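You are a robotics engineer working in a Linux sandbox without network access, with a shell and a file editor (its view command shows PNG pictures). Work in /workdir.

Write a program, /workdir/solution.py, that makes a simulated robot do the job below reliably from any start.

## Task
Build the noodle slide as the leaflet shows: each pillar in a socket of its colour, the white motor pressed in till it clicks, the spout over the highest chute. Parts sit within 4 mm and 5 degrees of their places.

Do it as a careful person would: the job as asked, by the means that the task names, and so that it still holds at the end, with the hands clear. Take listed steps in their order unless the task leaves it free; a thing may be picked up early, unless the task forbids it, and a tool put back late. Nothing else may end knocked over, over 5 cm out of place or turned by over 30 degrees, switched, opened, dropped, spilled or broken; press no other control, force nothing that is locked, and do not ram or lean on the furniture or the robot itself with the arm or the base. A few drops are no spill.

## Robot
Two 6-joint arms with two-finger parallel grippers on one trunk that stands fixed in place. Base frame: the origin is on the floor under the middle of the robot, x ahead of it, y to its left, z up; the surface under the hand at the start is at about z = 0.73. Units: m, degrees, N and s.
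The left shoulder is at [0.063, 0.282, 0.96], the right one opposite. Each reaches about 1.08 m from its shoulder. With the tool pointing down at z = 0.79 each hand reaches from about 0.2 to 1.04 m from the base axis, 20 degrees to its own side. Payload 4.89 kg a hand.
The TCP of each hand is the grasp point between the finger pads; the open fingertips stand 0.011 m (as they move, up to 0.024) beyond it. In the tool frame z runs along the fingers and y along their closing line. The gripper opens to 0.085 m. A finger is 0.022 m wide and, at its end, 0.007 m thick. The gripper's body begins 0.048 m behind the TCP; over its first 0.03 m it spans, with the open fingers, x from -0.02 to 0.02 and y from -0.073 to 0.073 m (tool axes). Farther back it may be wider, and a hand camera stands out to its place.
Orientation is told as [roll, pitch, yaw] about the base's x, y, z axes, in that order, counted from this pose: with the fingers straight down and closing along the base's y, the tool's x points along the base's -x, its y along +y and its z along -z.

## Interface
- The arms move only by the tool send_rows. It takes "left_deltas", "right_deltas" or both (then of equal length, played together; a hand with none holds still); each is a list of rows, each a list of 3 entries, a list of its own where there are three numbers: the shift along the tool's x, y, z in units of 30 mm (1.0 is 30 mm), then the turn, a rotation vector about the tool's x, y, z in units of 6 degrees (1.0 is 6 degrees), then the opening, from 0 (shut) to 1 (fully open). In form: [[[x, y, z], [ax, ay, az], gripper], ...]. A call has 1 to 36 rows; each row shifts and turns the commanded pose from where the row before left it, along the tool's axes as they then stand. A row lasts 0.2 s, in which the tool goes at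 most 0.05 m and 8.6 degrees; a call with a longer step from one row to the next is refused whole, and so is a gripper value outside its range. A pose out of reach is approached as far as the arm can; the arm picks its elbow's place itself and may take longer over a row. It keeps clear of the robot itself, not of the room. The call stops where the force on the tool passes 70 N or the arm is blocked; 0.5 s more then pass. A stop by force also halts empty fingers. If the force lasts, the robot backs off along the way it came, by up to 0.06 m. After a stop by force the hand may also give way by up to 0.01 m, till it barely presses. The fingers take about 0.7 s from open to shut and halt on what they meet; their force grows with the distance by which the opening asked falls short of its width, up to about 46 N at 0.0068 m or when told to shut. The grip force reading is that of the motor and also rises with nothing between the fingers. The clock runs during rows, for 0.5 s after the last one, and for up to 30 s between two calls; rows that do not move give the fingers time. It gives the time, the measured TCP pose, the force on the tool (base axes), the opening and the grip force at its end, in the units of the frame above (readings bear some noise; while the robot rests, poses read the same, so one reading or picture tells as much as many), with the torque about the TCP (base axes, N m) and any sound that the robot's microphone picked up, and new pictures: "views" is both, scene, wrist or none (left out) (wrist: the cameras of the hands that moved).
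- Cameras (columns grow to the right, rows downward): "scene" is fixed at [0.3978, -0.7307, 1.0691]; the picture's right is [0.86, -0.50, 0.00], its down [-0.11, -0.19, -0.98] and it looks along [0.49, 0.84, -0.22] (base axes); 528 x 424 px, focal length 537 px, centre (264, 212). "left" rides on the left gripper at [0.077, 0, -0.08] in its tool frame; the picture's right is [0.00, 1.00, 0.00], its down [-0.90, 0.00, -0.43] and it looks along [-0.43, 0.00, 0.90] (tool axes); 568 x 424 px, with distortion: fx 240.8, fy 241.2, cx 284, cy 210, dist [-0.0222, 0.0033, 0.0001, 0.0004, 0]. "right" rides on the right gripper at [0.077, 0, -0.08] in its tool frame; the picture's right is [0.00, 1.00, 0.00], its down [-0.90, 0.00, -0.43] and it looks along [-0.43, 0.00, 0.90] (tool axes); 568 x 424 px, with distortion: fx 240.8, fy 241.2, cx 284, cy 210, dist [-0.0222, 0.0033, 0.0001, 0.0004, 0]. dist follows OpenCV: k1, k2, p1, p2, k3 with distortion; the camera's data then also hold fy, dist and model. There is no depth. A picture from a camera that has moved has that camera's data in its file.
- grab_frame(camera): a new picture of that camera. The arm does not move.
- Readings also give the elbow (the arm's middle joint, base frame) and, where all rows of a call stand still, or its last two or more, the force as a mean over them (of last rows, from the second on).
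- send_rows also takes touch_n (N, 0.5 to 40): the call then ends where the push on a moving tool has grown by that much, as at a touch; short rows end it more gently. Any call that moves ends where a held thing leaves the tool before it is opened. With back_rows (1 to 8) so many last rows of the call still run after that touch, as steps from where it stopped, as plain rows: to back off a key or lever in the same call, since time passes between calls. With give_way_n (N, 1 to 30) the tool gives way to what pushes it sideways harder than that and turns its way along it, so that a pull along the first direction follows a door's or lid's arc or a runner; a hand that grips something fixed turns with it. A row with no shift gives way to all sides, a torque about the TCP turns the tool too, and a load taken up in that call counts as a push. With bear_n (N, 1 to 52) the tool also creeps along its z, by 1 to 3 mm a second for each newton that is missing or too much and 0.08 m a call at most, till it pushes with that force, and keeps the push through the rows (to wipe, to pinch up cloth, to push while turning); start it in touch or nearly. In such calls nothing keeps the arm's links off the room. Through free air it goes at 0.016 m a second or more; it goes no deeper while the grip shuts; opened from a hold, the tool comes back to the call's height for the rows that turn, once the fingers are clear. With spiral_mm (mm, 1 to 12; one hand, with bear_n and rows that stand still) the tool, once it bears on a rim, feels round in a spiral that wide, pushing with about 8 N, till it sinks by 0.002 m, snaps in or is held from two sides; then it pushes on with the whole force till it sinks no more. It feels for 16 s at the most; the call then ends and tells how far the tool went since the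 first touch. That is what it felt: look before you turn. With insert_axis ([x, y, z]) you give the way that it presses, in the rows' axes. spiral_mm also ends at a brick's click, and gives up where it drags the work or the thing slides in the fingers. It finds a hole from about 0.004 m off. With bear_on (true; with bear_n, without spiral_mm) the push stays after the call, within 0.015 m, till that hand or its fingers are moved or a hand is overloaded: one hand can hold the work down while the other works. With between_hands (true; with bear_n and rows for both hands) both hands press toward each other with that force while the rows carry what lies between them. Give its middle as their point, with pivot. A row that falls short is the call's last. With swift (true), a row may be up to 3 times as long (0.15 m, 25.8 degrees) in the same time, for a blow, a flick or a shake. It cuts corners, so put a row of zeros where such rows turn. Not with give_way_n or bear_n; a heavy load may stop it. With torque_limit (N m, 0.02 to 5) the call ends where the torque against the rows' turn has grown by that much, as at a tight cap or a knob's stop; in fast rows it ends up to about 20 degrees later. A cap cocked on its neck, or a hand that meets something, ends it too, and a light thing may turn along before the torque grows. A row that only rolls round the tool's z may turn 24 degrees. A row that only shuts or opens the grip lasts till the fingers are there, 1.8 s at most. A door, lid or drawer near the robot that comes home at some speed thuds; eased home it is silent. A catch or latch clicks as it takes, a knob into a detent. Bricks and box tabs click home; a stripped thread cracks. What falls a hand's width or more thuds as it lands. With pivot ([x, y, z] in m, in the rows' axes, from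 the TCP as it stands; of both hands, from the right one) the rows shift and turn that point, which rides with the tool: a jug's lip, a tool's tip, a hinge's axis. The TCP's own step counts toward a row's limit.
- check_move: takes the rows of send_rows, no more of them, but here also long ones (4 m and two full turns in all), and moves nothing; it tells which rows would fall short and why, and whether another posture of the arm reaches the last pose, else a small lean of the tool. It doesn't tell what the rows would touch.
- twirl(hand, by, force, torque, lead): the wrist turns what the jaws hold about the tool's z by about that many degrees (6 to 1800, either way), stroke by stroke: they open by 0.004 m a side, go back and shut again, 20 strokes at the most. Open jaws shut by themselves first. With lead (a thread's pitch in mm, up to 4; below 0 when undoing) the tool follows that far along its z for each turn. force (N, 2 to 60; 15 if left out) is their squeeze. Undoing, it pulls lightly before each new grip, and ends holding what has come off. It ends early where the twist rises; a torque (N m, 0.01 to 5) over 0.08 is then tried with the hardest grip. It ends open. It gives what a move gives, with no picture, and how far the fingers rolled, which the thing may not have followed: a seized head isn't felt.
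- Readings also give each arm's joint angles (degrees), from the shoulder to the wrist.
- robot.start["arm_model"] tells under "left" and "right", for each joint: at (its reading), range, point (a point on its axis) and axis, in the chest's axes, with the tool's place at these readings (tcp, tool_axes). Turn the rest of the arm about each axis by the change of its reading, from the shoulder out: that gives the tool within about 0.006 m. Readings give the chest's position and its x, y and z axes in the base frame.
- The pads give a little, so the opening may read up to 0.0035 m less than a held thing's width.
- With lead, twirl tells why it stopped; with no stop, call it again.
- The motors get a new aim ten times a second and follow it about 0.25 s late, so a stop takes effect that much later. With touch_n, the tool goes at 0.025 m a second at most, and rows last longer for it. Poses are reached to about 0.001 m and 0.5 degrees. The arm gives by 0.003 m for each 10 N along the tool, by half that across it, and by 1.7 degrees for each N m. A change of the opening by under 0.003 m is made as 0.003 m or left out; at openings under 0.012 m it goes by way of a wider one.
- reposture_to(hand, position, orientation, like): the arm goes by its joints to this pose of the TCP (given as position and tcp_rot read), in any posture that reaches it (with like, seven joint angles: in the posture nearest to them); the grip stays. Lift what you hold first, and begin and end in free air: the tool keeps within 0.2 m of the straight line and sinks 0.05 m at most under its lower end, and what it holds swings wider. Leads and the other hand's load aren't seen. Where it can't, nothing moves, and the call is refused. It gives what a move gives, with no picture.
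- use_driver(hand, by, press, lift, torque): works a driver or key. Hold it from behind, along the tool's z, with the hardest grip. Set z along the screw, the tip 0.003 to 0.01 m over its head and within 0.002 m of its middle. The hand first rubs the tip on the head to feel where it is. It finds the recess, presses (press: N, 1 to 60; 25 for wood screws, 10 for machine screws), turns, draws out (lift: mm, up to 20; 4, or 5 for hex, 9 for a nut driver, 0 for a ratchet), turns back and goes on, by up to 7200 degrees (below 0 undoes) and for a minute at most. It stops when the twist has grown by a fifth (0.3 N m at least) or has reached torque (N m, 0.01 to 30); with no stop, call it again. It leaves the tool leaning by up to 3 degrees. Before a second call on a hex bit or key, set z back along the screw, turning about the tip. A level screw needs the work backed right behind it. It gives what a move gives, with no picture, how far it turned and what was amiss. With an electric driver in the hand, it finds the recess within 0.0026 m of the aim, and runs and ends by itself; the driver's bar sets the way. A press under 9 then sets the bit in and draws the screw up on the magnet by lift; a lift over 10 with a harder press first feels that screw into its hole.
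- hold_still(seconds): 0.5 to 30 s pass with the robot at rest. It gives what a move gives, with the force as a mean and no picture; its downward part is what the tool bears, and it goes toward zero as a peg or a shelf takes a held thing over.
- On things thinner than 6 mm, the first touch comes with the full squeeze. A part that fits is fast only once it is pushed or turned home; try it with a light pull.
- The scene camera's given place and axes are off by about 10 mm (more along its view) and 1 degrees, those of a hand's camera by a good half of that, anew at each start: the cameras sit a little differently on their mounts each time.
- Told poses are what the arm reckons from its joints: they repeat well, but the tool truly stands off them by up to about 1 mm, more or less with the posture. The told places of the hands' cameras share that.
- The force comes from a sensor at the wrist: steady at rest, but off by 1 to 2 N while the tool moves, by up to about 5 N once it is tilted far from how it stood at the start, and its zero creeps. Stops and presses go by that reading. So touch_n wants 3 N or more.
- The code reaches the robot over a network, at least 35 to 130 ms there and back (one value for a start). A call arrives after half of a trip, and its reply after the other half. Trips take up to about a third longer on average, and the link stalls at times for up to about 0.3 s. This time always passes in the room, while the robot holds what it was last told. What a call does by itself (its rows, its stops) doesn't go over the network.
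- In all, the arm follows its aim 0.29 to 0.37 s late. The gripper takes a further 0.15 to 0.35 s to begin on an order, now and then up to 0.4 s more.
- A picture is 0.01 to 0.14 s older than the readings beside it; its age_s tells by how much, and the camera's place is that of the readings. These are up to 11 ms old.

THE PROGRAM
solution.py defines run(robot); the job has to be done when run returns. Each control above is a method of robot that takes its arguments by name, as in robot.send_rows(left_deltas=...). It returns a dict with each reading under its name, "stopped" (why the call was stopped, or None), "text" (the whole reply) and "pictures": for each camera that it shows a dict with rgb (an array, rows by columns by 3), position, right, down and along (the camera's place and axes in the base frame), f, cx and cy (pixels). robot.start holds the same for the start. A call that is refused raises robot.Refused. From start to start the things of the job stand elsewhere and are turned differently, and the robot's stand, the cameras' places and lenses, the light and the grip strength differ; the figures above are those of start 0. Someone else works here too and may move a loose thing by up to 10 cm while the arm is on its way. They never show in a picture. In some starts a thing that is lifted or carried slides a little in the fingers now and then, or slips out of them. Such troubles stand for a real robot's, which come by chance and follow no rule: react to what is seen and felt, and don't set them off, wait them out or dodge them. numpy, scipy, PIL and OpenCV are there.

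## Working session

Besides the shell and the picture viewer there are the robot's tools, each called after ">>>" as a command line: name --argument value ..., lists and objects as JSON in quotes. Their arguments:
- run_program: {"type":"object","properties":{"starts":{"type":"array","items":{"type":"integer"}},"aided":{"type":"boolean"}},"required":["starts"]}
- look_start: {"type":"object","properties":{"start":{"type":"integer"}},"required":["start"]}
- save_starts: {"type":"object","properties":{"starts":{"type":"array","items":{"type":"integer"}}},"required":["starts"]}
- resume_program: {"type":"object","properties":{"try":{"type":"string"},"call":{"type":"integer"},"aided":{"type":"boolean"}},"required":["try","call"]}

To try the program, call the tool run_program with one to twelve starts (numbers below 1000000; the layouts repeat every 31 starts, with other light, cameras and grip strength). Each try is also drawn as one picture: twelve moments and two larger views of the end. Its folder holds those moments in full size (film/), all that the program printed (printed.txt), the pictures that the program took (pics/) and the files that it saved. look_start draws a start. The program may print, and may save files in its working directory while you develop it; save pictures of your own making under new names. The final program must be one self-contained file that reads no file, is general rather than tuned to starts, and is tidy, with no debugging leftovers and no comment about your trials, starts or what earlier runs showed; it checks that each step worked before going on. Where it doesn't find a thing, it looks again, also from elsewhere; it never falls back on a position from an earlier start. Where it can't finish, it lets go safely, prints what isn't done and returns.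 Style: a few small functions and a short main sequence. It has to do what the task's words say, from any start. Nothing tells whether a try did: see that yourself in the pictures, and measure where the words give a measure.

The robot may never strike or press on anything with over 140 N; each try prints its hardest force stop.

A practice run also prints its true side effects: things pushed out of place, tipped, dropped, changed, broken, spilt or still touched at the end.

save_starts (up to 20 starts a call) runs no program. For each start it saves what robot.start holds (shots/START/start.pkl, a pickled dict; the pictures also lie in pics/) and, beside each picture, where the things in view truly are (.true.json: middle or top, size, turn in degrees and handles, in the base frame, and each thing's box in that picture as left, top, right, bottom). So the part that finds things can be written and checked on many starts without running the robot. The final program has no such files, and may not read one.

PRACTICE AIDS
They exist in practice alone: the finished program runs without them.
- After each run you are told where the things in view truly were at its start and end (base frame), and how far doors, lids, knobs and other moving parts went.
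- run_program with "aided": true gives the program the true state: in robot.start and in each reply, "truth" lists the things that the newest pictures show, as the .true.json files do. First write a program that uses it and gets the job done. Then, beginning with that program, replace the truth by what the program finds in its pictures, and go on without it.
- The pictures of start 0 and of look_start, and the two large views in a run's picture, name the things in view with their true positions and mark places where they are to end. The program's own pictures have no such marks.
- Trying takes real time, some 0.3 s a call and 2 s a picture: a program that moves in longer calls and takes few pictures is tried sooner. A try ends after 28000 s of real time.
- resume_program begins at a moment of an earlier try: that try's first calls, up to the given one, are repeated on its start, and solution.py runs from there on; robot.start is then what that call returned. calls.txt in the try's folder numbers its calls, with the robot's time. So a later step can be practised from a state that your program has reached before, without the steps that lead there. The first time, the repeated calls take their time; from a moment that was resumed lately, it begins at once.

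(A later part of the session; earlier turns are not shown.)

```bash
cd /workdir && cat src/i_work.py src/c_kit.py
```

```text
# ---------------------------------------------------------------- choosing the next move

REGRASP_FEE = 8
WAYS = [(slack, direct) for direct in (True, False) for slack in SLACKS[:2]] + [(slack, False, True) for slack in SLACKS[1:]]
Move = namedtuple("Move", "part hand grip width slack tool target")  # grip: the tool on the part; tool: its pose at the target


class Seat:
    """A place for a part: a point (mm) of one or two things, or of the table, and a way to be turned there."""

    def __init__(self, bases, point, turn=np.eye(4), guide=None, final=False):
        self.bases, self.point, self.turn, self.guide, self.final = bases, np.array(point) * MM, turn, guide, final

    @property
    def pose(self):
        if any(thing.pose is None for thing in self.bases):
            raise Trouble("what it goes on is not found")
        pose = self.turn.copy() if self.guide is None else self.guide.pose @ self.turn
        pose[:3, 3] = np.mean([carried(base.pose, self.point)[0] for base in self.bases] or [self.point], 0)
        return pose

    def goal(self, part):
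        """The seated pose that is nearest to the part's own."""
        pose = self.pose
        if part.round:
            x, y = part.pose[:3, 0] @ pose[:3, :2] + (part.pose[:3, 1] @ pose[:3, 1::-1]) * (1, -1)
            pose = pose @ frame(turn=np.degrees(np.arctan2(y, x)) * UP)
        return pose

    def miss(self, part):
        """How far the part is off this seat, in mm and in degrees."""
        goal = self.goal(part)
        return length(part.centre - carried(goal, part.middle)[0]) / MM, length(turn_between(goal, part.pose))


def stations(site, part, seat):
    """Groups of places where the part may be set down for a while: holes that it fits, then the bare table."""
    turns = spins(1 if part.round else 12)
    holes = [([rack], place) for rack in site.racks if rack.pose is not None for place, radius in rack.holes if radius == part.foot]
    if part.name == "spout" and seat:
        holes += [([post], (0, 0, PILLAR_LENGTH["black"] + 5)) for post in site.kit["black"]
                  if post.pose is not None and distance(post.pose[:3, 3] + 0.01 * UP, site.racks[0].solids) == 0]
        holes.append((seat.bases, seat.point / MM))
    seats = [Seat(bases, np.array(place) - (0, 0, 24 * (part.foot > 6)), turn) for bases, place in holes for turn in turns]
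    if part.name == "chute" and site.racks[1].pose is not None:
        seats = [Seat(site.racks[1:], (x, 0, CHUTE_RACK_TOP), frame(turn=turn * UP), site.racks[1]) for x in CHUTE_ROWS for turn in (-90, 90)]
    yield [station for station in seats
           if distance(carried(station.pose, part.hull[:, :3]), solids_of(site.things, part, *station.bases), 0.01).min() > 0.006]
    for rest in part.parks:
        yield [Seat([], spot / MM, turn) for turn in (turns if rest[2, 2] > 0.99 else spins(8)) @ rest for spot in site.free_spots(part, turn)]


def options(site, part, pose, grips, slack, solids=None):
    """The costs of the grips by hand and, if the part is round, by its turn; and the poses of the tool."""
    poses = pose @ spins(24 if part.round else 1)
    costs = [grip_costs(hand.arm, part, poses, grips, slack, solids or site.obstacles(hand, part)) for hand in site.hands]
    return np.array(costs), poses[:, None] @ grips["pose"]


def spare_grips(site, part, slack, solids=None):
    """The usual grips and some odd ones that can take the part where it is."""
    grips = part.odd_grips(site.dice)
    costs = [grip_costs(hand.arm, part, part.pose[None], grips, slack, solids or site.obstacles(hand, part))[0] for hand in site.hands]
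    return np.concatenate([part.grips] + [part.fitting(grips[cost < np.inf][:100])[:20] for cost in costs])


def plan(site, part, seat, slack, direct=True, odd=False):
    """The first move of the cheapest way to bring the part to its seat, straight or by way of stations; or None."""
    grips = spare_grips(site, part, slack) if odd and not part.carrier else part.grips
    if part.carrier in site.hands:
        grips = np.append(np.array((np.linalg.inv(part.local), part.carrier.span, np.inf), GRIP), grips)
        take, starts = np.full((2, 1, len(grips)), np.inf), (part.pose @ grips["pose"])[None]
        take[site.hands.index(part.carrier), 0, 0] = 0
    else:
        take, starts = options(site, part, part.pose, grips, slack)
        take += grips["fee"]
    places, found = [], []
    for group in itertools.chain([[seat]], [] if direct else stations(site, part, seat)):
        places += group
        found += [options(site, part, place.pose, grips, slack) for place in group]
        costs, to_go = np.array([cost.min(1) for cost, _ in found]), np.full((len(places), 1, 1), np.inf)
        if np.isinf(take.min() + costs[0].min()):
            break
        to_go[0] = 0
        for _ in range(2):
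            to_go[1:] = REGRASP_FEE + (costs[1:] + grips["fee"] + (costs + to_go).min(0)).min((1, 2), keepdims=True)
        totals = take.min(1) + costs + to_go
        if totals.min() < np.inf:
            place, side, grip = np.unravel_index(totals.argmin(), totals.shape)
            start, (cost, tools) = starts[take[side, :, grip].argmin(), grip], found[place]
            return Move(part, site.hands[side], np.linalg.inv(part.pose) @ start, grips["width"][grip], slack,
                        tools[cost[side, :, grip].argmin(), grip], places[place])
    return None


def next_move(site, part, seat):
    """The simplest plan there is for filling the seat, or None. Loose twins stand in for each other: fallen and far ones first."""
    twins = [part] + [thing for thing in site.loose() if thing.name == part.name and thing is not part and not part.carrier]
    poses = sorted((twin.pose for twin in twins), key=lambda pose: -pose[0, 3])
    for way, first in sorted(itertools.product(WAYS, range(len(twins))), key=lambda pair: poses[pair[1]][2, 2] > 0.98):
        for twin, pose in zip(twins, poses[first:] + poses[:first]):
            twin.pose = pose
        move = plan(site, part, seat, *way)
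        if move:
            return move
    return None


def parking(site, part):
    """A move that sets a held part down anywhere; on the bare table if its grip has failed again and again."""
    for station in itertools.chain.from_iterable(itertools.islice(stations(site, part, None), int(part.carrier.fumbles > 2), None)):
        for slack in SLACKS:
            move = plan(site, part, station, slack)
            if move:
                return move
    raise Trouble("no place to set it down")


def clearing(site, part, seat):
    """A move that puts aside a loose part which keeps the arms from this one or from its seat."""
    loose = [thing for thing in site.loose() if thing is not part]
    for pose, slack in itertools.product((seat.pose, part.pose), SLACKS):
        costs, tools = options(site, part, pose, part.grips, slack, site.solids(part, *loose))
        blocked = np.array([np.isinf(options(site, part, pose, part.grips, slack, thing.solids)[0]) for thing in loose])
        totals = costs + part.grips["fee"] + 2 * REGRASP_FEE * blocked.sum(0)
        side, turn, grip = np.unravel_index(totals.argmin(), totals.shape)
        for thing in sorted(itertools.compress(loose, blocked[..., side, turn, grip] & (totals.min() < np.inf)), key=lambda thing: -thing.centre[2]):
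            for station in itertools.chain.from_iterable(stations(site, thing, None)):
                cost = tool_costs(site.hands[side].arm, tools[turn, [grip]], part.grips["width"][grip], slack,
                                  part.depth + LIFT, posed(station.pose, thing.shape))
                move = cost[0] < costs[side, turn, grip] + 0.1 and plan(site, thing, station, SLACKS[0])
                if move:
                    return move
    raise Trouble("no grip reaches both the part and its seat")


def choose(site, part, seat):
    """The move that comes next in bringing the part to its seat. A grip that has failed twice is given up."""
    held = next((hand.held for hand in site.hands if hand.held), None)
    move = next_move(site, part, seat) if held is None or (held is part and held.carrier.fumbles < 2) else None
    return move or (parking(site, held) if held else clearing(site, part, seat))


def leaflet_steps(site):
    """The parts and their seats, in the leaflet's order."""
    kit, tub = site.kit, site.tub
    (lower, upper), (post,) = kit["riser"], kit["black"]
    steps = [(kit["basket"][0], [tub], (*BASKET_RING, TUB_FLOOR), 0), (kit["motor"][0], [tub], (*MOTOR_RING, TUB_FLOOR), 0)]
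    for (colour, flow), chute in zip(FLOW.items(), kit["chute"]):
        steps += [(pillar, [tub], (*place, TUB_FLOOR), 0) for pillar, place in zip(kit[colour], SOCKETS[colour])]
        steps.append((chute, kit[colour], (0, 0, PILLAR_LENGTH[colour]), flow))
    steps += [(lower, kit["motor"], (0, 0, 50), 0), (upper, [lower], (0, 0, 100), 0), (kit["spout"][0], [upper], (0, 0, 100), 0),
              (post, [tub], (*SOCKETS["black"][0], TUB_FLOOR), 0), (kit["dish"][0], [post], (0, 0, PILLAR_LENGTH["black"]), 0)]
    return [(part, Seat(bases, point, frame(turn=turn * UP), tub, final=True)) for part, bases, point, turn in steps]


# ---------------------------------------------------------------- the kit (sizes in mm)

PILLAR_LENGTH = {"red": 50, "yellow": 97, "white": 144, "blue": 191, "black": 238}
SOCKETS = {"red": [(-55, -30), (-55, 40)], "yellow": [(-10, -85), (60, -85)], "white": [(115, -40), (115, 30)],
           "blue": [(70, 85), (0, 85)], "black": [(30, 0)]}
FLOW = {"red": 90, "yellow": 180, "white": -90, "blue": 0}
MOTOR_RING, BASKET_RING, TUB_FLOOR = (-118, 85), (-55, 93), 12
RACK_TOP, CHUTE_RACK_TOP = 29, 22
RACK_HOLES = ([(x, y, 12.2) for x in (0, -152) for y in (-90, -30, 30, 90)]
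              + [(-76, 90, 12.2), (-76, 30, 6), (-76, -90, 6), (-228, -90, 6), (-228, 90, 6)])
CHUTE_ROWS = (-105, -35, 35, 105)
CHUTE_HOLES = [(x, y, 6) for x in CHUTE_ROWS for y in (-35, 35)]
TILTS = (0, 7, 15, 22, 30, 38, 45, 60)
GRIP = np.dtype([("pose", float, (4, 4)), ("width", float), ("fee", float)])  # the tool on a part, and how poor that is
RESTING_DOUBT, LEVEL_DOUBT = (8, 8, 1, 0.5, 0.5, 6), (10, 10, 0, 0, 0, 3)  # mm along and degrees about x, y, z
PAD = np.mgrid[-6:7:3, :1, -22:-3:3].reshape(3, -1).T * MM  # the middle of a finger's pad, from its tip
TABLE = box((350, -1000, 0), (1600, 1000, TABLE_Z / MM), "board", role="filler")
TROUGH = frame((-17.5, 0, 34.4), (0, 95, 0))


class Thing:
    """A rigid thing made of solids. It moves with its carrier.

    While it is not found its pose is None, and its ghost holds the solids that stood where it was last seen.
    rests are the ways in which it may stand on the table or in a rack, falls those in which it may be tilted after a fall;
    leeway is how far from those it may be turned about the vertical, doubt how freely a fit may move it there."""

    def __init__(self, name, shape, rests=(np.eye(4),), falls=(), round_=False, leeway=180, doubt=RESTING_DOUBT):
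        self.name, self.shape, self.round, self.doubt = name, shape, round_, doubt
        self.carrier = self.local = self.last_seen = None
        self.merit, self.ghost = 0.0, []
        lines = [line for solid in shape if solid.role in ("body", "paint") for line in creases(solid)]
        self.points, self.tangents = (np.vstack(column) for column in zip(*lines))
        self.middle = (self.points.min(0) + self.points.max(0)) / 2
        self.size = length(self.points - self.middle).max()
        self.swatches = swatches(shape, self.middle, self.size)
        self.rests, self.leeway = rests, leeway
        self.falls = [shifted(fall, -carried(fall, self.points)[:, 2].min() * UP) for fall in falls]

    @property
    def pose(self):
        if self.carrier is None:
            return self.local
        return None if self.carrier.pose is None else self.carrier.pose @ self.local

    @pose.setter
    def pose(self, pose):
        if pose is None:
            self.carrier = None
        self.local = pose if self.carrier is None else np.linalg.inv(self.carrier.pose) @ pose

    def moved(self, pose):
        self.pose = pose
        return self

    def ride(self, carrier):
        pose, self.carrier = self.pose, carrier
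        self.pose = pose

    @property
    def centre(self):
        return carried(self.pose, self.middle)[0]

    @property
    def solids(self):
        return [] if self.pose is None else posed(self.pose, self.shape)

    def outline(self, eye):
        """Points and tangents of its creases and of the contours that its rods show to the eye."""
        lines = [(self.points, self.tangents)]
        for solid in self.shape:
            local = (eye - solid.pose[:3, 3]) @ solid.pose[:3, :3]
            if solid.role in ("body", "pipe") and 1.2 * solid.radius < length(local[:2]):
                for bearing in np.arctan2(local[1], local[0]) + np.array([-1, 1]) * np.arccos(solid.radius / length(local[:2])):
                    x, y = solid.radius * np.cos(bearing), solid.radius * np.sin(bearing)
                    if x >= solid.low[0]:
                        lines.append(stroke(solid.pose, (x, y, solid.low[2]), (x, y, solid.high[2])))
        return (np.vstack(column) for column in zip(*lines))


class Part(Thing):
    """A thing to be built in: how deep it goes into its seat and how to grip it.

    foot is the radius of the hole that it fits, parks are the ways in which it may be set down on the table."""

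    def __init__(self, name, shape, depth, grips, foot=None, parks=(np.eye(4),), **ways):
        super().__init__(name, shape, **ways)
        self.depth, self.foot, self.parks = depth * MM, foot, parks
        self.seat = None
        self.hull = np.vstack([skin(solid) for solid in shape if solid.role != "paint"])
        self.grips = self.fitting(np.array(grips, GRIP))

    def fitting(self, grips):
        """The grips that the open hand can take and leave without touching the part."""
        for width, (slack, back) in itertools.product(set(grips["width"]), ((0.006, 0), (0.018, 0), (0.018, 0.015), (0.018, 0.03))):
            hull = hand_hull(width + slack) - (0, 0, back, 0)
            grips = grips[(grips["width"] != width) | (clearance(carried(grips["pose"], hull[:, :3]), hull[:, 3], self.shape, 0.005) > 0.001)]
        return grips

    def odd_grips(self, dice, count=6000):
        """Grips strewn round the usual ones, in which both pads still bear on the part."""
        grips = dice.choice(self.grips, count)
        tips = frame(np.outer(fingertip(grips["width"]) / MM - 8, UP))
        jitter = frame(dice.normal(0, (4, 0, 4), (count, 3)), dice.normal(0, (0, 20, 0), (count, 3)))
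        grips["pose"] = grips["pose"] @ tips @ jitter @ np.linalg.inv(tips)
        if self.round:
            grips["pose"] = frame(dice.normal(0, 10 * UP, (count, 3)), dice.uniform(0, 360 * UP, (count, 3))) @ grips["pose"]
        grips["fee"] += 3
        for side in (-0.5, 0.5):
            pads = PAD + np.c_[np.zeros(len(grips)), side * grips["width"], fingertip(grips["width"])][:, None]
            grips = grips[distance(carried(grips["pose"], pads), self.shape, 0.002).min(1) < 0.0005]
        return grips


def grips_about(anchor, width, tilts, insets, spins_=(0,), fee=0):
    """Grips whose fingers lean about the closing line and reach past the anchor (a pose) by the insets."""
    return [(anchor @ frame(turn=(0, 0, spin)) @ frame(turn=(0, side * tilt, 0)) @ TOOL_DOWN @ frame((0, 0, inset - fingertip(width * MM) / MM)),
             width * MM, fee + (tilt / 35) ** 2 + (side * tilt >= 45) + (max(insets) - inset) / 5)
            for spin in spins_ for tilt in tilts for side in ((-1, 1) if tilt else (1,)) for inset in insets]


def grips_by_ends(top, insets):
    """Grips on the two end faces of a round part that lies."""
    return grips_about(frame((0, 0, top / 2), (90, 0, 0)), top, [0], insets, fee=4) if top < 60 else []


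def grips_on_rod(top, width):
    """Grips on the upper end of a rod, the deeper the safer, and across it for when it lies."""
    ends = [grips_about(frame((0, 0, top - depth)), width, TILTS, insets, fee=fee)
            for depth, insets, fee in ((29, [16], 0), (20, [16], 1), (11, (4, 9, 13, 16), 2.5))]
    across = [grips_about(frame((0, 0, height)), width, [tilt], [inset], fee=1)
              for height in np.linspace(15, top - 20, top // 35 + 1) for tilt, inset in ((65, 5), (90, 8), (115, 5))]
    return sum(ends + across, grips_by_ends(top, (6, 0)))


def skin(solid):
    """Small spheres all over a rod."""
    ring = np.clip(solid.radius * RING[::4], solid.low, solid.high) * (1, 1, 0)
    heights = np.linspace(solid.low[2], solid.high[2], int(np.ceil((solid.high[2] - solid.low[2]) / 0.025)) + 1)
    points = carried(solid.pose, np.vstack([ring + z * UP for z in heights]))
    return np.c_[points, np.full(len(points), MM)]


def stroke(pose, start, end):
    start, end = carried(pose, np.array([start, end]))
    count = int(np.clip(length(end - start) / 0.005, 1, 16))
    return start + np.outer((np.arange(count) + 0.5) / count, end - start), np.tile(unit(end - start), (count, 1))


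def creases(solid):
    spans = [(low, high) if high - low > 0.0005 else (high,) for low, high in zip(solid.low, solid.high)]
    if solid.radius < FAR:
        ring = RING[::1 if solid.radius > 0.015 else 2]
        ring = ring[ring[:, 0] * solid.radius >= solid.low[0] - 1e-6]
        circles = [(solid.radius, z) for z in spans[2]] + [(solid.bore, solid.high[2])] * (solid.bore > 0)
        return [(carried(solid.pose, ring * radius + z * UP), np.cross(UP, ring) @ solid.pose[:3, :3].T) for radius, z in circles]
    pairs = itertools.combinations(itertools.product(*spans), 2)
    return [stroke(solid.pose, a, b) for a, b in pairs if np.count_nonzero(np.subtract(a, b)) == 1]


def swatches(shape, middle, size):
    """Points spread over the surface of a shape: for each colour, the points and the ways from which they show."""
    dice = np.random.default_rng(0)
    hulls = [corners(solid) for solid in shape]
    aims = np.vstack([dice.dirichlet(np.full(len(hull), 0.1), 12) @ hull for hull in hulls])
    found = {}
    for way in unit(dice.normal(size=(40, 3))):
        eye = middle + (0.3 + size) * way
        rays = unit(aims + dice.normal(0, 0.001, aims.shape) - eye)
        for ray, reach, index in zip(rays, *cast(eye, rays, shape)):
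            if reach < FAR and shape[index].colour not in ("any", "board"):
                found.setdefault(shape[index].colour, []).append((eye + reach * ray, way))
    return {colour: dice.permutation(np.array(rows))[:240] for colour, rows in found.items()}


def lying(height, tilt=90, spin=0):
    return frame((0, 0, height), (0, tilt, 0)) @ frame(turn=(0, 0, spin))


def tumbles(tilts, spins_=(0,), first=np.eye(4)):
    return [lying(0, tilt, spin) @ first for tilt in tilts for spin in spins_]


def make_tub():
    shape = [box((-150, -130, 0), (150, 130, TUB_FLOOR), "board", role="filler")]
    for side in (-1, 1):
        shape += [box((-4, -138, 0), (4, 138, 36), "any", frame((154 * side, 0, 0))),
                  box((-158, -4, 0), (158, 4, 36), "any", frame((0, 134 * side, 0)))]
    rings = [(place, 17.2, 12.3, 32, colour) for colour, places in SOCKETS.items() for place in places]
    for place, outer, inner, top, colour in rings + [(MOTOR_RING, 27, 23.3, 18.5, "any"), (BASKET_RING, 30.5, 25.7, 14, "any")]:
        shape.append(rod(outer, TUB_FLOOR, top, colour, frame((*place, 0)), bore=inner))
    return Thing("tub", shape, doubt=LEVEL_DOUBT)


def make_leaflet():
    lean = frame(turn=(0, 29.5, 0))
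    shape = [box((0, -212, 0), (0.2, 212, 304), "any", lean), box((2, -200, 0), (60, 200, 290), "any", lean, "filler"),
             box((-0.1, -212, 0), (0, 212, 100), "paper", lean, "filler"), box((-25, -237, -1), (15, 237, 0), "wood", role="filler"),
             box((20, -216, 0), (200, 216, 1), "any", role="filler")]
    return Thing("leaflet", shape, leeway=45)


def make_rack(name, low, high, holes, bare_to):
    """A board with holes (x, y, radius); up to x = bare_to they are small enough to lay things across."""
    rack = Thing(name, [box(low, high, "board")] + [disc(radius, high[2], "any", frame((x, y, 0))) for x, y, radius in holes],
                 doubt=LEVEL_DOUBT)
    rack.holes = [((x, y, high[2]), radius) for x, y, radius in holes]
    rack.bare = box(low, (bare_to, *high[1:]), "board")
    return rack


def make_pillar(colour):
    top = PILLAR_LENGTH[colour]
    shape = [rod(11.8, 0, top, "green"), rod(12, top - 18, top - 4, colour),
             rod(11.7, top - 1, top + 0.05, "cream", role="filler"), disc(6.1, top - 0.6, "any")]
    shape += [rod(12, node - 1.7, node + 2.4, "any", role="paint") for node in range(50, top - 25, 55)]
    return Part(colour + " pillar", shape, 20, grips_on_rod(top, 24), foot=12.2, parks=[np.eye(4), lying(12)],
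                rests=[frame((0, 0, 2.5))], falls=tumbles([0, *range(30, 151, 10), 180]), round_=True)


def make_riser():
    shape = [rod(14, 0, 100, "white"), rod(5.8, -22, 0, "white"), rod(13.9, 99, 100.05, "any", role="filler"), disc(6.1, 99.4, "any")]
    return Part("riser", shape, 22, grips_on_rod(100, 28), foot=6, parks=[lying(14)], rests=[frame((0, 0, RACK_TOP))],
                falls=tumbles([0, *range(30, 151, 10), 180]), round_=True)


def make_motor():
    shape = [rod(23, 0, 47.2, "white"), rod(19.9, 47.2, 49.9, "white", role="filler"), disc(20, 50, "any"), disc(6.3, 49.3, "any"),
             rod(23, 9.8, 19.2, "any", role="paint"), rod(23, 13.8, 15.2, "any", role="paint")]
    grips = grips_about(frame((0, 0, 31)), 46, TILTS, (4, 10, 16)) + grips_about(frame((0, 0, 22)), 46, (90, 120, 140), [10])
    grips += grips_by_ends(50, (-6, 8))
    return Part("motor", shape, 8, grips, parks=[np.eye(4), lying(23)], falls=tumbles(range(0, 181, 18)), round_=True)


def make_basket():
    shape = [disc(25, 0.5, "any"), rod(24.9, 0, 20, "brown", role="filler"), rod(26.8, 20, 39.8, "brown", role="filler"),
             rod(29, 39.8, 40, "rim", bore=25.7)]
    grips = grips_about(frame((0, 0, 37)), 58, TILTS, (9, 16, 23)) + grips_about(frame((0, 0, 33)), 57, (90, 120, 140), [6])
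    grips += grips_by_ends(40, (-10, 0))
    return Part("basket", shape, 4, grips, parks=[np.eye(4), lying(25, 84)], falls=tumbles(range(0, 181, 12)), round_=True)


def trough(radius, start, end, colour, role, bore=0):
    """The lower half of a rod along a chute."""
    return rod(radius, start, end, colour, TROUGH, role, bore)._replace(low=np.array([0, -radius, start]) * MM)


def make_chute():
    shape = [trough(21, -95, 95, "cream", "body", 17.4), trough(21.1, -94.9, 94.9, "green", "filler", 21),
             trough(17.4, -94, -89.6, "cream", "filler")]
    for low, high in (((-21, -95), (-17.4, 95)), ((17.4, -95), (21, 95)), ((-17.4, -94), (17.4, -89.6))):
        shape += [box((-6.3, *low), (-6.1, *high), "rim", TROUGH, "paint"), box((-6.1, *low), (0, *high), "any", TROUGH, "filler")]
    for side in (-1, 1):
        shape += [rod(9, 0, 13 - 3 * side, "green", frame((35 * side, 0, 0))), rod(5.8, -15, 0, "any", frame((35 * side, 0, 0)))]
    grips = [grip for along in (-45, 0, 45) for roll in range(-30, 31, 10) for grip in
             grips_about(frame((along - 14, 0, 34.1 - 0.087 * along), (roll, 0, 0)), 42, (0, 15, 30, 45), (9, 17, 25), (0, 180),
                         abs(along) / 25 + abs(roll) / 7)]
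    grips += grips_about(TROUGH @ frame((-6.2, 0, -91.8), (0, -90, 0)), 4.4, (0, 15, 30, 37), [12], (90, 270), 10)
    return Part("chute", shape, 15, grips, parks=[frame((0, 0, 15))], rests=[frame((0, 0, CHUTE_RACK_TOP))],
                falls=tumbles(range(60, 121, 10), range(0, 360, 24), frame(turn=(0, 90, 0))))


def make_spout():
    shape = [rod(14, 0, 36, "white"), rod(6, -21, 0, "white"), rod(4.5, 14, 55, "white", frame((0, 0, 25), (0, 90, 0)), "pipe"),
             rod(4.5, -2.4, 2.4, "white", frame((59.9, 0, 22.9), (0, 135, 0)), "pipe"),
             rod(4.5, 10, 18, "white", frame((62, 0, 0)), "pipe"), disc(4.5, 10, "any", frame((62, 0, 0)))]
    grips = grips_about(frame((0, 0, 22)), 28, (0, 15, 30, 45), (10, 16), (0, 180))
    grips += grips_about(frame((0, 0, 22)), 28, (0, 15, 30, 45), (10, 16), (-155, -25, 25, 155), 1.2)
    for tilt, height, inset in ((40, -3, -3.5), (50, 1.5, 0), (60, 4.2, 1.5), (75, 6.3, 6), (90, 7, 9), (90, 7, 4), (110, 6, 6), (130, 6, 5)):
        grips += grips_about(frame((0, 0, height)), 28, [tilt], [inset], (-98, -82, 82, 98))
        grips += grips_about(frame((0, 0, height)), 28, [tilt], [inset], (-112, -68, 68, 112), 2)
    for side in (-1, 1):
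        grips += grips_about(frame((2, 0, 7), (90 * side, 0, 0)), 58, (0, 15, 30), [7], (0, 180), 8)
    sides = [lying(14, 90, 82), lying(14, 90, -82)]
    return Part("spout", shape, 22, grips, foot=6, parks=sides, rests=[frame((0, 0, RACK_TOP))] + sides,
                falls=tumbles(range(30, 151, 20), range(0, 360, 30)))


def make_dish():
    shape = [rod(27.8, 5.5, 21.7, "red"), rod(19.8, 0.1, 5.5, "red", role="filler"), disc(19.9, 0, "any"), disc(25.3, 21.7, "green"),
             rod(5.5, -12.8, 0, "any"), rod(3, -15, -12.8, "any", role="filler")]
    rests = [lying(15, 41), frame((0, 0, 15)), frame((0, 0, RACK_TOP))]
    grips = grips_about(frame((0, 0, 14)), 56, TILTS, (6, 12, 18))
    return Part("dish", shape, 15, grips, foot=6, parks=rests[:1], rests=rests, falls=tumbles(range(0, 181, 20)), round_=True)


def make_kit():
    """The things by kind, in the order in which they are easiest to tell apart."""
    pillars = {colour: [make_pillar(colour) for _ in SOCKETS[colour]] for colour in ("black", "blue", "white", "yellow")}
    return {"tub": [make_tub()], "leaflet": [make_leaflet()], **pillars, "dish": [make_dish()],
            "red": [make_pillar("red"), make_pillar("red")], "chute": [make_chute() for _ in FLOW],
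            "riser": [make_riser(), make_riser()], "motor": [make_motor()], "basket": [make_basket()], "spout": [make_spout()]}
```

```bash
cd /workdir && cat src/a_geo.py src/b_arm.py src/d_view.py
```

```text
"""Builds the noodle slide of the leaflet, finding and checking every part with the hand cameras."""
import contextlib
import functools
import itertools
import re
from collections import namedtuple

import cv2
import numpy as np
from scipy.sparse.csgraph import dijkstra
from scipy.spatial.transform import Rotation

MM = 0.001
FAR = 9.0
TABLE_Z = 0.73
UP = np.array([0.0, 0.0, 1.0])


class Trouble(Exception):
    """A step did not work out."""


# ---------------------------------------------------------------- frames and solids

def frame(at=(0, 0, 0), turn=(0, 0, 0)):
    """Pose matrix from a place in mm and a rotation vector in degrees; both may be stacks."""
    at, turn = np.broadcast_arrays(np.asarray(at, float), np.asarray(turn, float))
    pose = np.zeros(at.shape[:-1] + (4, 4))
    pose[..., :3, :3] = Rotation.from_rotvec(np.radians(turn).reshape(-1, 3)).as_matrix().reshape(at.shape + (3,))
    pose[..., :3, 3] = at * MM
    pose[..., 3, 3] = 1
    return pose


def spins(count):
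    return frame(turn=np.outer(np.arange(count) * 360 / count, UP))


def carried(pose, points):
    return points @ np.swapaxes(pose[..., :3, :3], -1, -2) + pose[..., None, :3, 3]


def shifted(pose, by):
    pose = pose.copy()
    pose[..., :3, 3] += by
    return pose


def turn_between(a, b):
    """Rotation vector in degrees, in the axes of a, that turns a into b."""
    return np.degrees(Rotation.from_matrix(np.swapaxes(a[..., :3, :3], -1, -2) @ b[..., :3, :3]).as_rotvec())


def length(v):
    return np.linalg.norm(v, axis=-1)


def unit(v):
    return v / (length(v)[..., None] + 1e-12)


def angle(a, b):
    return np.degrees(np.arccos(np.clip((unit(a) * unit(b)).sum(-1), -1, 1)))


Solid = namedtuple("Solid", "pose low high radius bore colour role")  # a box cut by a tube about its z


def box(low, high, colour, pose=np.eye(4), role="body"):
    """Roles: a body takes up room and shows edges, a pipe shows none at its ends and filler none; paint only shows edges."""
    return Solid(pose, np.array(low) * MM, np.array(high) * MM, FAR, 0.0, colour, role)


def rod(radius, bottom, top, colour, pose=np.eye(4), role="body", bore=0):
    solid = box((-radius, -radius, bottom), (radius, radius, top), colour, pose, role)
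    return solid._replace(radius=radius * MM, bore=bore * MM)


def disc(radius, height, colour, pose=np.eye(4)):
    return rod(radius, height - 0.1, height + 0.1, colour, pose, "paint")


def posed(pose, solids):
    return [solid._replace(pose=pose @ solid.pose) for solid in solids]


def corners(solid):
    """Points whose hull is the solid."""
    if solid.radius < FAR:
        rim = np.clip(solid.radius * RING, solid.low, solid.high)[::2]
        points = [(x, y, z) for x, y, _ in rim for z in (solid.low[2], solid.high[2])]
    else:
        points = list(itertools.product(*zip(solid.low, solid.high)))
    return carried(solid.pose, np.array(points))


def distance(points, solids, up_to=0.12):
    """How far each point is from the nearest of the solids, as far as that is under the given length."""
    flat = points.reshape(-1, 3)
    nearest, low, high = np.full(len(flat), up_to ** 2), flat.min(0) - up_to, flat.max(0) + up_to
    order = np.argsort(flat[:, 2])
    x, y, z = flat[order].T.copy()
    for solid in solids:
        middle = solid.pose[:3] @ np.append((solid.low + solid.high) / 2, 1)
        extent = abs(solid.pose[:3, :3]) @ (solid.high - solid.low) / 2
        if solid.role != "paint" and (middle - extent < high).all() and (middle + extent > low).all():
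            count = np.searchsorted(z, middle[2] + extent[2] + up_to)
            near = np.flatnonzero((abs(x[:count] - middle[0]) < extent[0] + up_to) & (abs(y[:count] - middle[1]) < extent[1] + up_to))
            local = solid.pose[:3, :3].T @ (np.stack([x[near], y[near], z[near]]) - solid.pose[:3, 3:])
            out = np.maximum(np.maximum(solid.low[:, None] - local, local - solid.high[:, None]), 0) ** 2
            radial = np.sqrt(local[0] ** 2 + local[1] ** 2)
            beyond = (radial - np.clip(radial, solid.bore, solid.radius)) ** 2
            nearest[order[near]] = np.minimum(nearest[order[near]], np.maximum(out[0] + out[1], beyond) + out[2])
    return np.sqrt(nearest).reshape(points.shape[:-1])


def clearance(centres, radii, solids, up_to=0.04):
    """For each set of spheres, the least gap to the solids."""
    gaps = np.full(len(centres), up_to)
    for group in (radii < 0.011, radii >= 0.011):
        if group.any() and len(centres):
            apart = distance(centres[:, group], solids, up_to + radii[group].max())
            gaps = np.minimum(gaps, (apart - radii[group]).min(1))
    return gaps


def cast(origin, rays, solids):
    """Range and index of the first solid that each ray meets (FAR where it meets none)."""
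    poses, low, high, radius, bore = (np.array([solid[i] for solid in solids]) for i in range(5))
    toward = carried(poses, (low + high)[:, None] / 2)[:, 0] - origin
    grazing = np.sqrt(np.maximum(length(toward) ** 2 - length(high - low) ** 2 / 4, 0))
    which, ray = np.nonzero(toward @ rays.T >= np.where(grazing > 0, grazing, -FAR)[:, None])
    start = ((origin - poses[:, None, :3, 3]) @ poses[:, :3, :3])[which, 0]
    way = np.einsum("ni,nij->nj", rays[ray], poses[which, :3, :3]) + 1e-12
    a, b = (low[which] - start) / way, (high[which] - start) / way
    square = (way[:, :2] ** 2).sum(1)
    middle = -(way[:, :2] * start[:, :2]).sum(1) / square
    half, hollow = (np.sqrt(np.maximum(middle ** 2 - ((start[:, :2] ** 2).sum(1) - r[which] ** 2) / square, 0)) for r in (radius, bore))
    enter = np.maximum(np.minimum(a, b).max(1), middle - half)
    enter = np.where(abs(enter - middle) < hollow, middle + hollow, enter)
    leave = np.minimum(np.maximum(a, b).min(1), middle + half)
    ranges = np.full((len(solids), len(rays)), FAR)
    ranges[which, ray] = np.where((enter < leave) & (enter > 0), enter, FAR)
    return ranges.min(0), ranges.argmin(0)


def beads(start, end, radius, spacing=None):
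    """Spheres (x, y, z, radius) in a row."""
    start, end = np.array(start, float), np.array(end, float)
    count = int(np.ceil(length(end - start) / (spacing or 1.2 * radius))) + 1
    return np.c_[np.linspace(start, end, count), np.full(count, radius)]


RING = spins(32)[:, :3, 0]

# ---------------------------------------------------------------- the arm's geometry

UPPER_ARM, FOREARM, ELBOW_SIDE, WRIST_SIDE, WRIST_LINK, TOOL_LENGTH = 0.425, 0.392, 0.007, 0.134, 0.1, 0.242
JOINT_LOW = np.radians([-60, -40, 10, -115, 22, -170])
JOINT_HIGH = np.radians([75, 105, 150, 65, 158, 170])
FULL_OPENING = 0.085
CAMERA_MOUNT = frame((77, 0, -80), (0, -25.5, 0)) @ frame(turn=(0, 0, 90))
TOOL_DOWN = frame(turn=(0, 180, 0))


def fingertip(opening):
    """How far the fingertips stand beyond the TCP."""
    return np.sqrt(0.0575 ** 2 - (opening / 2 - 0.0057) ** 2) - 0.033


@functools.lru_cache
def hand_hull(opening):
    """Spheres that fill the gripper with its camera, in the tool frame."""
    half, tip, share = opening / 2 / MM, fingertip(opening) / MM, opening / FULL_OPENING
    crank = (57 + 6 * share, -64 - 23 * share)
    rows = [beads((x, half + 4, tip - 3.5), (x, half + 4, tip - 35), 5, 8) for x in (-7.5, 0, 7.5)]
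    rows.append(beads((0, half + 6, tip - 14), (0, half + 8, tip - 34), 7))
    for x in (-1, 1):
        rows += [beads((6 * x, half + 11, tip - 39), (7 * x, half + 25, tip - 51), 7.5),
                 beads((8 * x, half + 26, tip - 58), (8 * x, *crank), 7.5),
                 beads((13 * x, half + 7.5, tip - 45), (13 * x, 20, -70), 7.5), beads((10 * x, 5, -60), (10 * x, 16, -60), 10)]
    rows += [beads((0, 0, -82), (0, 40, -82), 20), beads((-22, 16, -103), (22, 16, -103), 16, 44)]
    finger = np.vstack(rows)
    body = [beads((0, 0, -125), (0, 0, -285), 44, 40), beads((-40, 0, -83), (-40, 0, -106), 21),
            beads((75, 0, -92), (75, 0, -92), 25), beads((48, 0, -104), (48, 0, -104), 12)]
    return np.vstack([finger, finger * (1, -1, 1, 1), *body]) * MM


class Arm:
    """Kinematics on the elbow-up branch. Joints: pan, shoulder, elbow, wrist pitch, wrist bend, roll."""

    def __init__(self, side, start):
        self.side = side
        self.base = np.add(start["chest position"], start["arm_model"][side]["point"][0])
        self.mirror = np.array([1, -1 if side == "left" else 1, 1])

    @staticmethod
    def plane(pan):
        zero = np.zeros_like(pan)
        return np.stack([np.cos(pan), np.sin(pan), zero], -1), np.stack([-np.sin(pan), np.cos(pan), zero], -1)

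    def joints(self, tool):
        """Joint angles for tool poses, with the elbow stretched where a pose is out of reach."""
        x_axis, z_axis = tool[..., :3, 0] * self.mirror, tool[..., :3, 2] * self.mirror
        wrist = (tool[..., :3, 3] - self.base) * self.mirror - TOOL_LENGTH * z_axis
        pan = np.arctan2(wrist[..., 1], wrist[..., 0]) - np.arcsin(np.minimum(WRIST_SIDE / length(wrist[..., :2]), 1))
        ahead, inward = self.plane(pan)
        link = unit(np.cross(z_axis, inward))
        wrist = wrist - WRIST_LINK * link
        out, up = (wrist * ahead).sum(-1), wrist[..., 2]
        elbow = np.arccos(np.clip((out ** 2 + up ** 2 - UPPER_ARM ** 2 - FOREARM ** 2) / (2 * UPPER_ARM * FOREARM), -1, 1))
        shoulder = np.arctan2(out, up) - np.arctan2(FOREARM * np.sin(elbow), UPPER_ARM + FOREARM * np.cos(elbow))
        pitch = np.arctan2(-link[..., 2], (link * ahead).sum(-1))
        bend = np.radians(angle(z_axis, inward))
        roll = np.arctan2((x_axis * np.cross(link, z_axis)).sum(-1), -(x_axis * link).sum(-1))
        return np.stack([pan, shoulder, elbow, pitch, bend, roll], -1)

    @staticmethod
    def allowed(joints):
        return ((joints > JOINT_LOW) & (joints < JOINT_HIGH)).all(-1)

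    def chain(self, joints):
        """Tool poses and the spheres that fill forearm and wrist."""
        pan, shoulder, elbow, pitch, bend, roll = (joints[..., i, None] for i in range(6))
        ahead, inward = self.plane(pan[..., 0])
        joint = ELBOW_SIDE * inward + UPPER_ARM * (np.sin(shoulder) * ahead + np.cos(shoulder) * UP)
        first = joint + FOREARM * (np.sin(shoulder + elbow) * ahead + np.cos(shoulder + elbow) * UP)
        second = first + (WRIST_SIDE - ELBOW_SIDE) * inward
        link = np.cos(pitch) * ahead - np.sin(pitch) * UP
        z_axis = np.cos(bend) * inward + np.sin(bend) * np.cross(inward, link)
        x_axis = np.sin(roll) * np.cross(link, z_axis) - np.cos(roll) * link
        tool = np.zeros(joints.shape[:-1] + (4, 4))
        tool[..., :3, 0], tool[..., :3, 2] = x_axis * self.mirror, z_axis * self.mirror
        tool[..., :3, 1] = np.cross(tool[..., :3, 2], tool[..., :3, 0])
        tool[..., :3, 3] = (second + WRIST_LINK * link + TOOL_LENGTH * z_axis) * self.mirror + self.base
        tool[..., 3, 3] = 1
        links = ([joint + share * (first - joint) for share in np.linspace(0, 1, 9)]
                 + [first + step * inward for step in (-0.02, 0.045, 0.09)]
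                 + [second + step * link for step in (-0.02, 0.02, 0.06)])
        return tool, np.stack(links, -2) * self.mirror + self.base


LINK_RADII = np.array([0.07, 0.06] + [0.048] * 7 + [0.05] * 6)



# ---------------------------------------------------------------- pictures and fitting shapes to them

TONE_AXES = np.float32([[1, -1, 0], [0, 1, -1], [1 / 3, 1 / 3, 1 / 3]]).T
COLOURS = {  # mean and spread of log(red / green), log(green / blue) and log brightness, less those of the table
    "wood": ((0.02, 0.04, -0.2), (0.11, 0.18, 0.7)),
    "cream": ((-0.16, -0.07, 0.2), (0.06, 0.14, 0.5)), "white": ((-0.19, -0.33, 0.2), (0.08, 0.13, 0.5)),
    "green": ((-0.42, 0.55, -0.5), (0.17, 0.35, 0.7)), "red": ((0.75, 0, -0.6), (0.25, 0.35, 0.7)),
    "blue": ((-0.55, -0.9, -0.35), (0.2, 0.27, 0.7)), "yellow": ((0, 1.1, -0.3), (0.13, 0.45, 0.7)),
    "black": ((-0.14, -0.25, -1.1), (0.12, 0.2, 0.45)), "white in daylight": ((-0.25, -0.62, 0.2), (0.08, 0.15, 0.5))}
TABLE_SPOTS = np.mgrid[0.6:1.05:0.015, -0.45:0.55:0.015, TABLE_Z:TABLE_Z + 0.01].reshape(3, -1).T
SURVEY_VIEWS = 9
GRAIN = 0.04


class View:
    """A picture of a hand camera, freed of distortion, with the hand's own fingers masked."""

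    def __init__(self, picture, hand):
        self.hand, self.tool = hand, hand.pose
        self.focal = np.array([picture["f"], picture["fy"]])
        self.centre = np.array([picture["cx"], picture["cy"]]) - 0.5
        self.lens = np.vstack([np.c_[np.diag(self.focal), self.centre], UP])
        self.rgb = cv2.GaussianBlur(cv2.undistort(picture["rgb"], self.lens, np.array(picture["dist"])), (0, 0), 0.5)
        self.open = self.unhidden(hand_hull(hand.width))
        self.colours, self.grain = self.classify(), self.directions()

    def unhidden(self, hull):
        """Marks the pixels that look past the hand."""
        height, width = self.rgb.shape[:2]
        pixels = np.mgrid[1.5:width:4, 1.5:height:4].T
        rays = unit(np.dstack([(pixels - self.centre) / self.focal, np.ones(pixels.shape[:2])]))
        hull = hull[hull[:, 0] < 0.04]
        centres = carried(np.linalg.inv(self.hand.mount), hull[:, :3])
        hidden = (rays @ centres.T > np.sqrt(length(centres) ** 2 - (hull[:, 3] + 0.0015) ** 2)).any(-1)
        return np.pad(cv2.resize(np.uint8(~hidden), (width, height))[4:-4, 4:-4], 4)

    def classify(self):
        """For each colour of the kit, how likely each pixel shows it, judged against the wood of the table."""
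        tones = np.log(self.rgb + np.float32(6)) @ TONE_AXES
        table = self.sample(self.open, self.project(TABLE_SPOTS)[0]) > 0
        self.hand.tints.append(self.sample(tones, self.project(TABLE_SPOTS[table])[0]))
        tones[..., :2] -= np.median(np.vstack(self.hand.tints[:SURVEY_VIEWS]), 0)[:2]
        light = np.where(self.open, tones[..., 2], np.median(tones[self.open > 0, 2]))
        light = cv2.medianBlur((40 * light[::4, ::4]).astype(np.uint8), 41)
        tones[..., 2] -= cv2.resize(light, self.open.shape[::-1]) / np.float32(40)
        odds = {name: np.exp(-0.5 * (((tones - np.float32(mean)) / np.float32(spread)) ** 2) @ np.ones(3, np.float32))
                for name, (mean, spread) in COLOURS.items()}
        total = sum(odds.values()) + 0.02
        shares = {name: value / total for name, value in odds.items()}
        smooth = cv2.GaussianBlur(tones[..., 2], (0, 0), 0.8)
        shares["rim"] = cv2.blur(np.minimum(cv2.morphologyEx(smooth, cv2.MORPH_GRADIENT, np.ones((3, 3))) / 0.3, 1) ** 2, (3, 3))
        shares["white"] += shares.pop("white in daylight")
        shares["paper"] = shares["white"] + shares["cream"]
        shares["brown"] = (shares["wood"] + shares["black"]) * np.clip(-tones[..., 2] / 0.5, 0, 1)
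        return {name: (255 * share).astype(np.uint8) for name, share in shares.items()}

    def directions(self):
        """Cosine and sine of twice the direction across each pixel's edge, scaled down where that is faint."""
        tones = cv2.GaussianBlur(np.log(self.rgb + np.float32(10)) @ TONE_AXES, (0, 0), 0.7)
        dx, dy = (cv2.Sobel(tones, -1, *order, scale=1 / 8) for order in ((1, 0), (0, 1)))
        xx, yy, xy = ((a * b) @ np.ones(3, np.float32) for a, b in ((dx, dx), (dy, dy), (dx, dy)))
        return (np.dstack([xx - yy, 2 * xy]) * (127 * self.open / (xx + yy + GRAIN ** 2))[..., None]).astype(np.int8)

    @property
    def camera(self):
        return self.tool @ self.hand.mount

    def project(self, points):
        camera = self.camera
        local = (points - camera[:3, 3]) @ camera[:3, :3]
        depth = np.maximum(local[..., 2], 1e-3)
        return local[..., :2] / depth[..., None] * self.focal + self.centre, depth

    @staticmethod
    def sample(image, pixels):
        column, row = (np.clip(pixels[..., i] + 0.5, 0, image.shape[1 - i] - 1).astype(int) for i in (0, 1))
        return image[row, column]

    def edges(self, thing, solids, anywhere=False):
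        """Points and tangents, in the thing's frame, of its unhidden edges: those in the picture, or anywhere."""
        eye = self.camera[:3, 3]
        points, tangents = thing.outline(carried(np.linalg.inv(thing.pose), eye)[0])
        rays = carried(thing.pose, points) - eye
        inside = (self.sample(self.open, self.project(rays + eye)[0]) > 0) | anywhere
        points, tangents, rays = points[inside], tangents[inside], rays[inside]
        aside = 0.0004 * unit(np.cross(rays, tangents @ thing.pose[:3, :3].T))
        free = np.maximum(*(cast(eye, unit(rays + step), solids)[0] for step in (aside, -aside))) > length(rays) - 0.0012
        return points[free], tangents[free]

    def alignment(self, pose, points, tangents, shifts):
        """For each shift of a pose, the sum of how well the picture's grain runs along the edges that it carries."""
        placed = carried(pose, points)
        along = self.project(carried(pose, points + MM * tangents))[0] - self.project(placed)[0]
        doubled = 2 * np.arctan2(along[:, 1], along[:, 0])
        grain = self.sample(self.grain, self.project(placed + shifts[:, None])[0])
        return -(grain[..., 0] @ np.cos(doubled) + grain[..., 1] @ np.sin(doubled)) / 127

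    def contrast(self, pixels, normals, reach):
        """Steps along the normals, and the change of colour at each."""
        steps = np.arange(-reach - 1, reach + 1.1, 0.5)
        across = pixels[:, None] + steps[:, None] * normals[:, None]
        spots = (across + np.array([-1.0, 0.0, 1.0])[:, None, None, None] * (normals[:, None, ::-1] * (1, -1))).astype(np.float32)
        profile = sum(cv2.remap(self.rgb, spot, None, cv2.INTER_LINEAR, borderMode=cv2.BORDER_REPLICATE) / 3 for spot in spots) + 10
        change = (profile[:, 2:] - profile[:, :-2]) / profile.mean(1, keepdims=True)
        return steps[1:-1], length(change - 0.5 * change.mean(2, keepdims=True))

    def match(self, points, tangents, reach):
        """For edge points: how far the picture's edge lies off (px), how sure that is, and px per m of shift."""
        pixels = self.project(points)[0]
        normals = unit(self.project(points + 1e-4 * tangents)[0] - pixels)[:, ::-1] * (1, -1)
        pull = np.stack([((self.project(points + 1e-5 * axis)[0] - pixels) * normals).sum(1) for axis in np.eye(3)], 1) / 1e-5
        steps, change = self.contrast(pixels, normals, reach)
        peaks = (change[:, 1:-1] >= change[:, 2:]) & (change[:, 1:-1] > change[:, :-2])
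        likely = common_shift(normals, change, reach) if reach > 3 else 0
        worth = peaks * np.sqrt(change[:, 1:-1]) * np.exp(-1.4 * ((steps[1:-1] - likely) / min(reach, 3)) ** 2)
        best = worth.argmax(1) + 1
        before, at, after = (change[np.arange(len(best)), best + k] for k in (-1, 0, 1))
        off = steps[best] + np.clip(0.25 * (before - after) / np.minimum(before - 2 * at + after, -1e-9), -0.5, 0.5)
        return off, peaks.any(1) * np.clip((at - 0.02) / 0.06, 0, 1), pull


def common_shift(normals, change, reach):
    """The shift in the picture that suits all edge points best, told along their normals."""
    shifts = np.mgrid[-reach:reach + 1, -reach:reach + 1].reshape(2, -1).T
    shifts = shifts[length(shifts) <= reach]
    along = normals @ shifts.T
    votes = np.take_along_axis(np.minimum(change, 0.2), np.rint(2 * (along + reach + 0.5)).astype(int), 1).sum(0)
    return along[:, [np.argmax(votes * np.exp(-0.15 * (length(shifts) / reach) ** 2))]]


def levers(pose, points, pull):
    """How edges move in the picture per mm of shift and per degree of turn about the axes of a pose."""
    points, pull = (points - pose[:3, 3]) @ pose[:3, :3], pull @ pose[:3, :3]
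    return np.c_[pull * MM, np.radians(np.cross(points, pull))]


def robust_step(slopes, misses, trust, doubt, moved, scale):
    """The change of parameters that best explains the misses, given their doubt and how far they have moved."""
    step, prior = np.zeros(len(doubt)), (EDGE_NOISE / doubt) ** 2
    for _ in range(6):
        weighted = slopes.T * trust / (1 + ((misses - slopes @ step) / scale) ** 2)
        step = np.linalg.solve(weighted @ slopes + np.diag(prior), weighted @ misses - prior * moved)
    return step


EDGE_NOISE = 1.0
MOUNT_DOUBT = (6, 6, 6, 0.8, 0.8, 0.8)


def fit(thing, views, others, doubt, reaches=(5, 3, 2, 2), pivot=np.eye(4), hand=None):
    """Moves a thing about a pivot in it, and a hand's camera if given, till its edges match the pictures.

    Returns the share of its edges that the pictures bear out."""
    doubt = np.array(tuple(doubt) + (MOUNT_DOUBT if hand else ()), float) + 1e-3
    moved = np.zeros(len(doubt))
    for index, reach in enumerate(reaches):
        if index % 2 == 0:
            sights = [(view, *view.edges(thing, others + thing.solids)) for view in views]
        terms = []
        for view, points, tangents in sights:
            if len(points):
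                points = carried(thing.pose, points)
                off, trust, pull = view.match(points, tangents @ thing.pose[:3, :3].T, reach)
                slopes = np.c_[levers(thing.pose @ pivot, points, pull), -levers(view.camera, points, pull)]
                terms.append((slopes[:, :len(doubt)], off, trust))
        if not terms:
            return 0.0
        slopes, off, trust = (np.concatenate(column) for column in zip(*terms))
        step = robust_step(slopes, off, trust, doubt, moved, 0.25 * min(reach, 6))
        moved += step
        thing.pose = thing.pose @ pivot @ frame(step[:3], step[3:6]) @ np.linalg.inv(pivot)
        if hand:
            hand.mount = hand.mount @ frame(step[6:9], step[9:])
    return (trust * np.exp(-((off - slopes @ step) / 0.9) ** 2)).sum() / (len(off) + 10)
```

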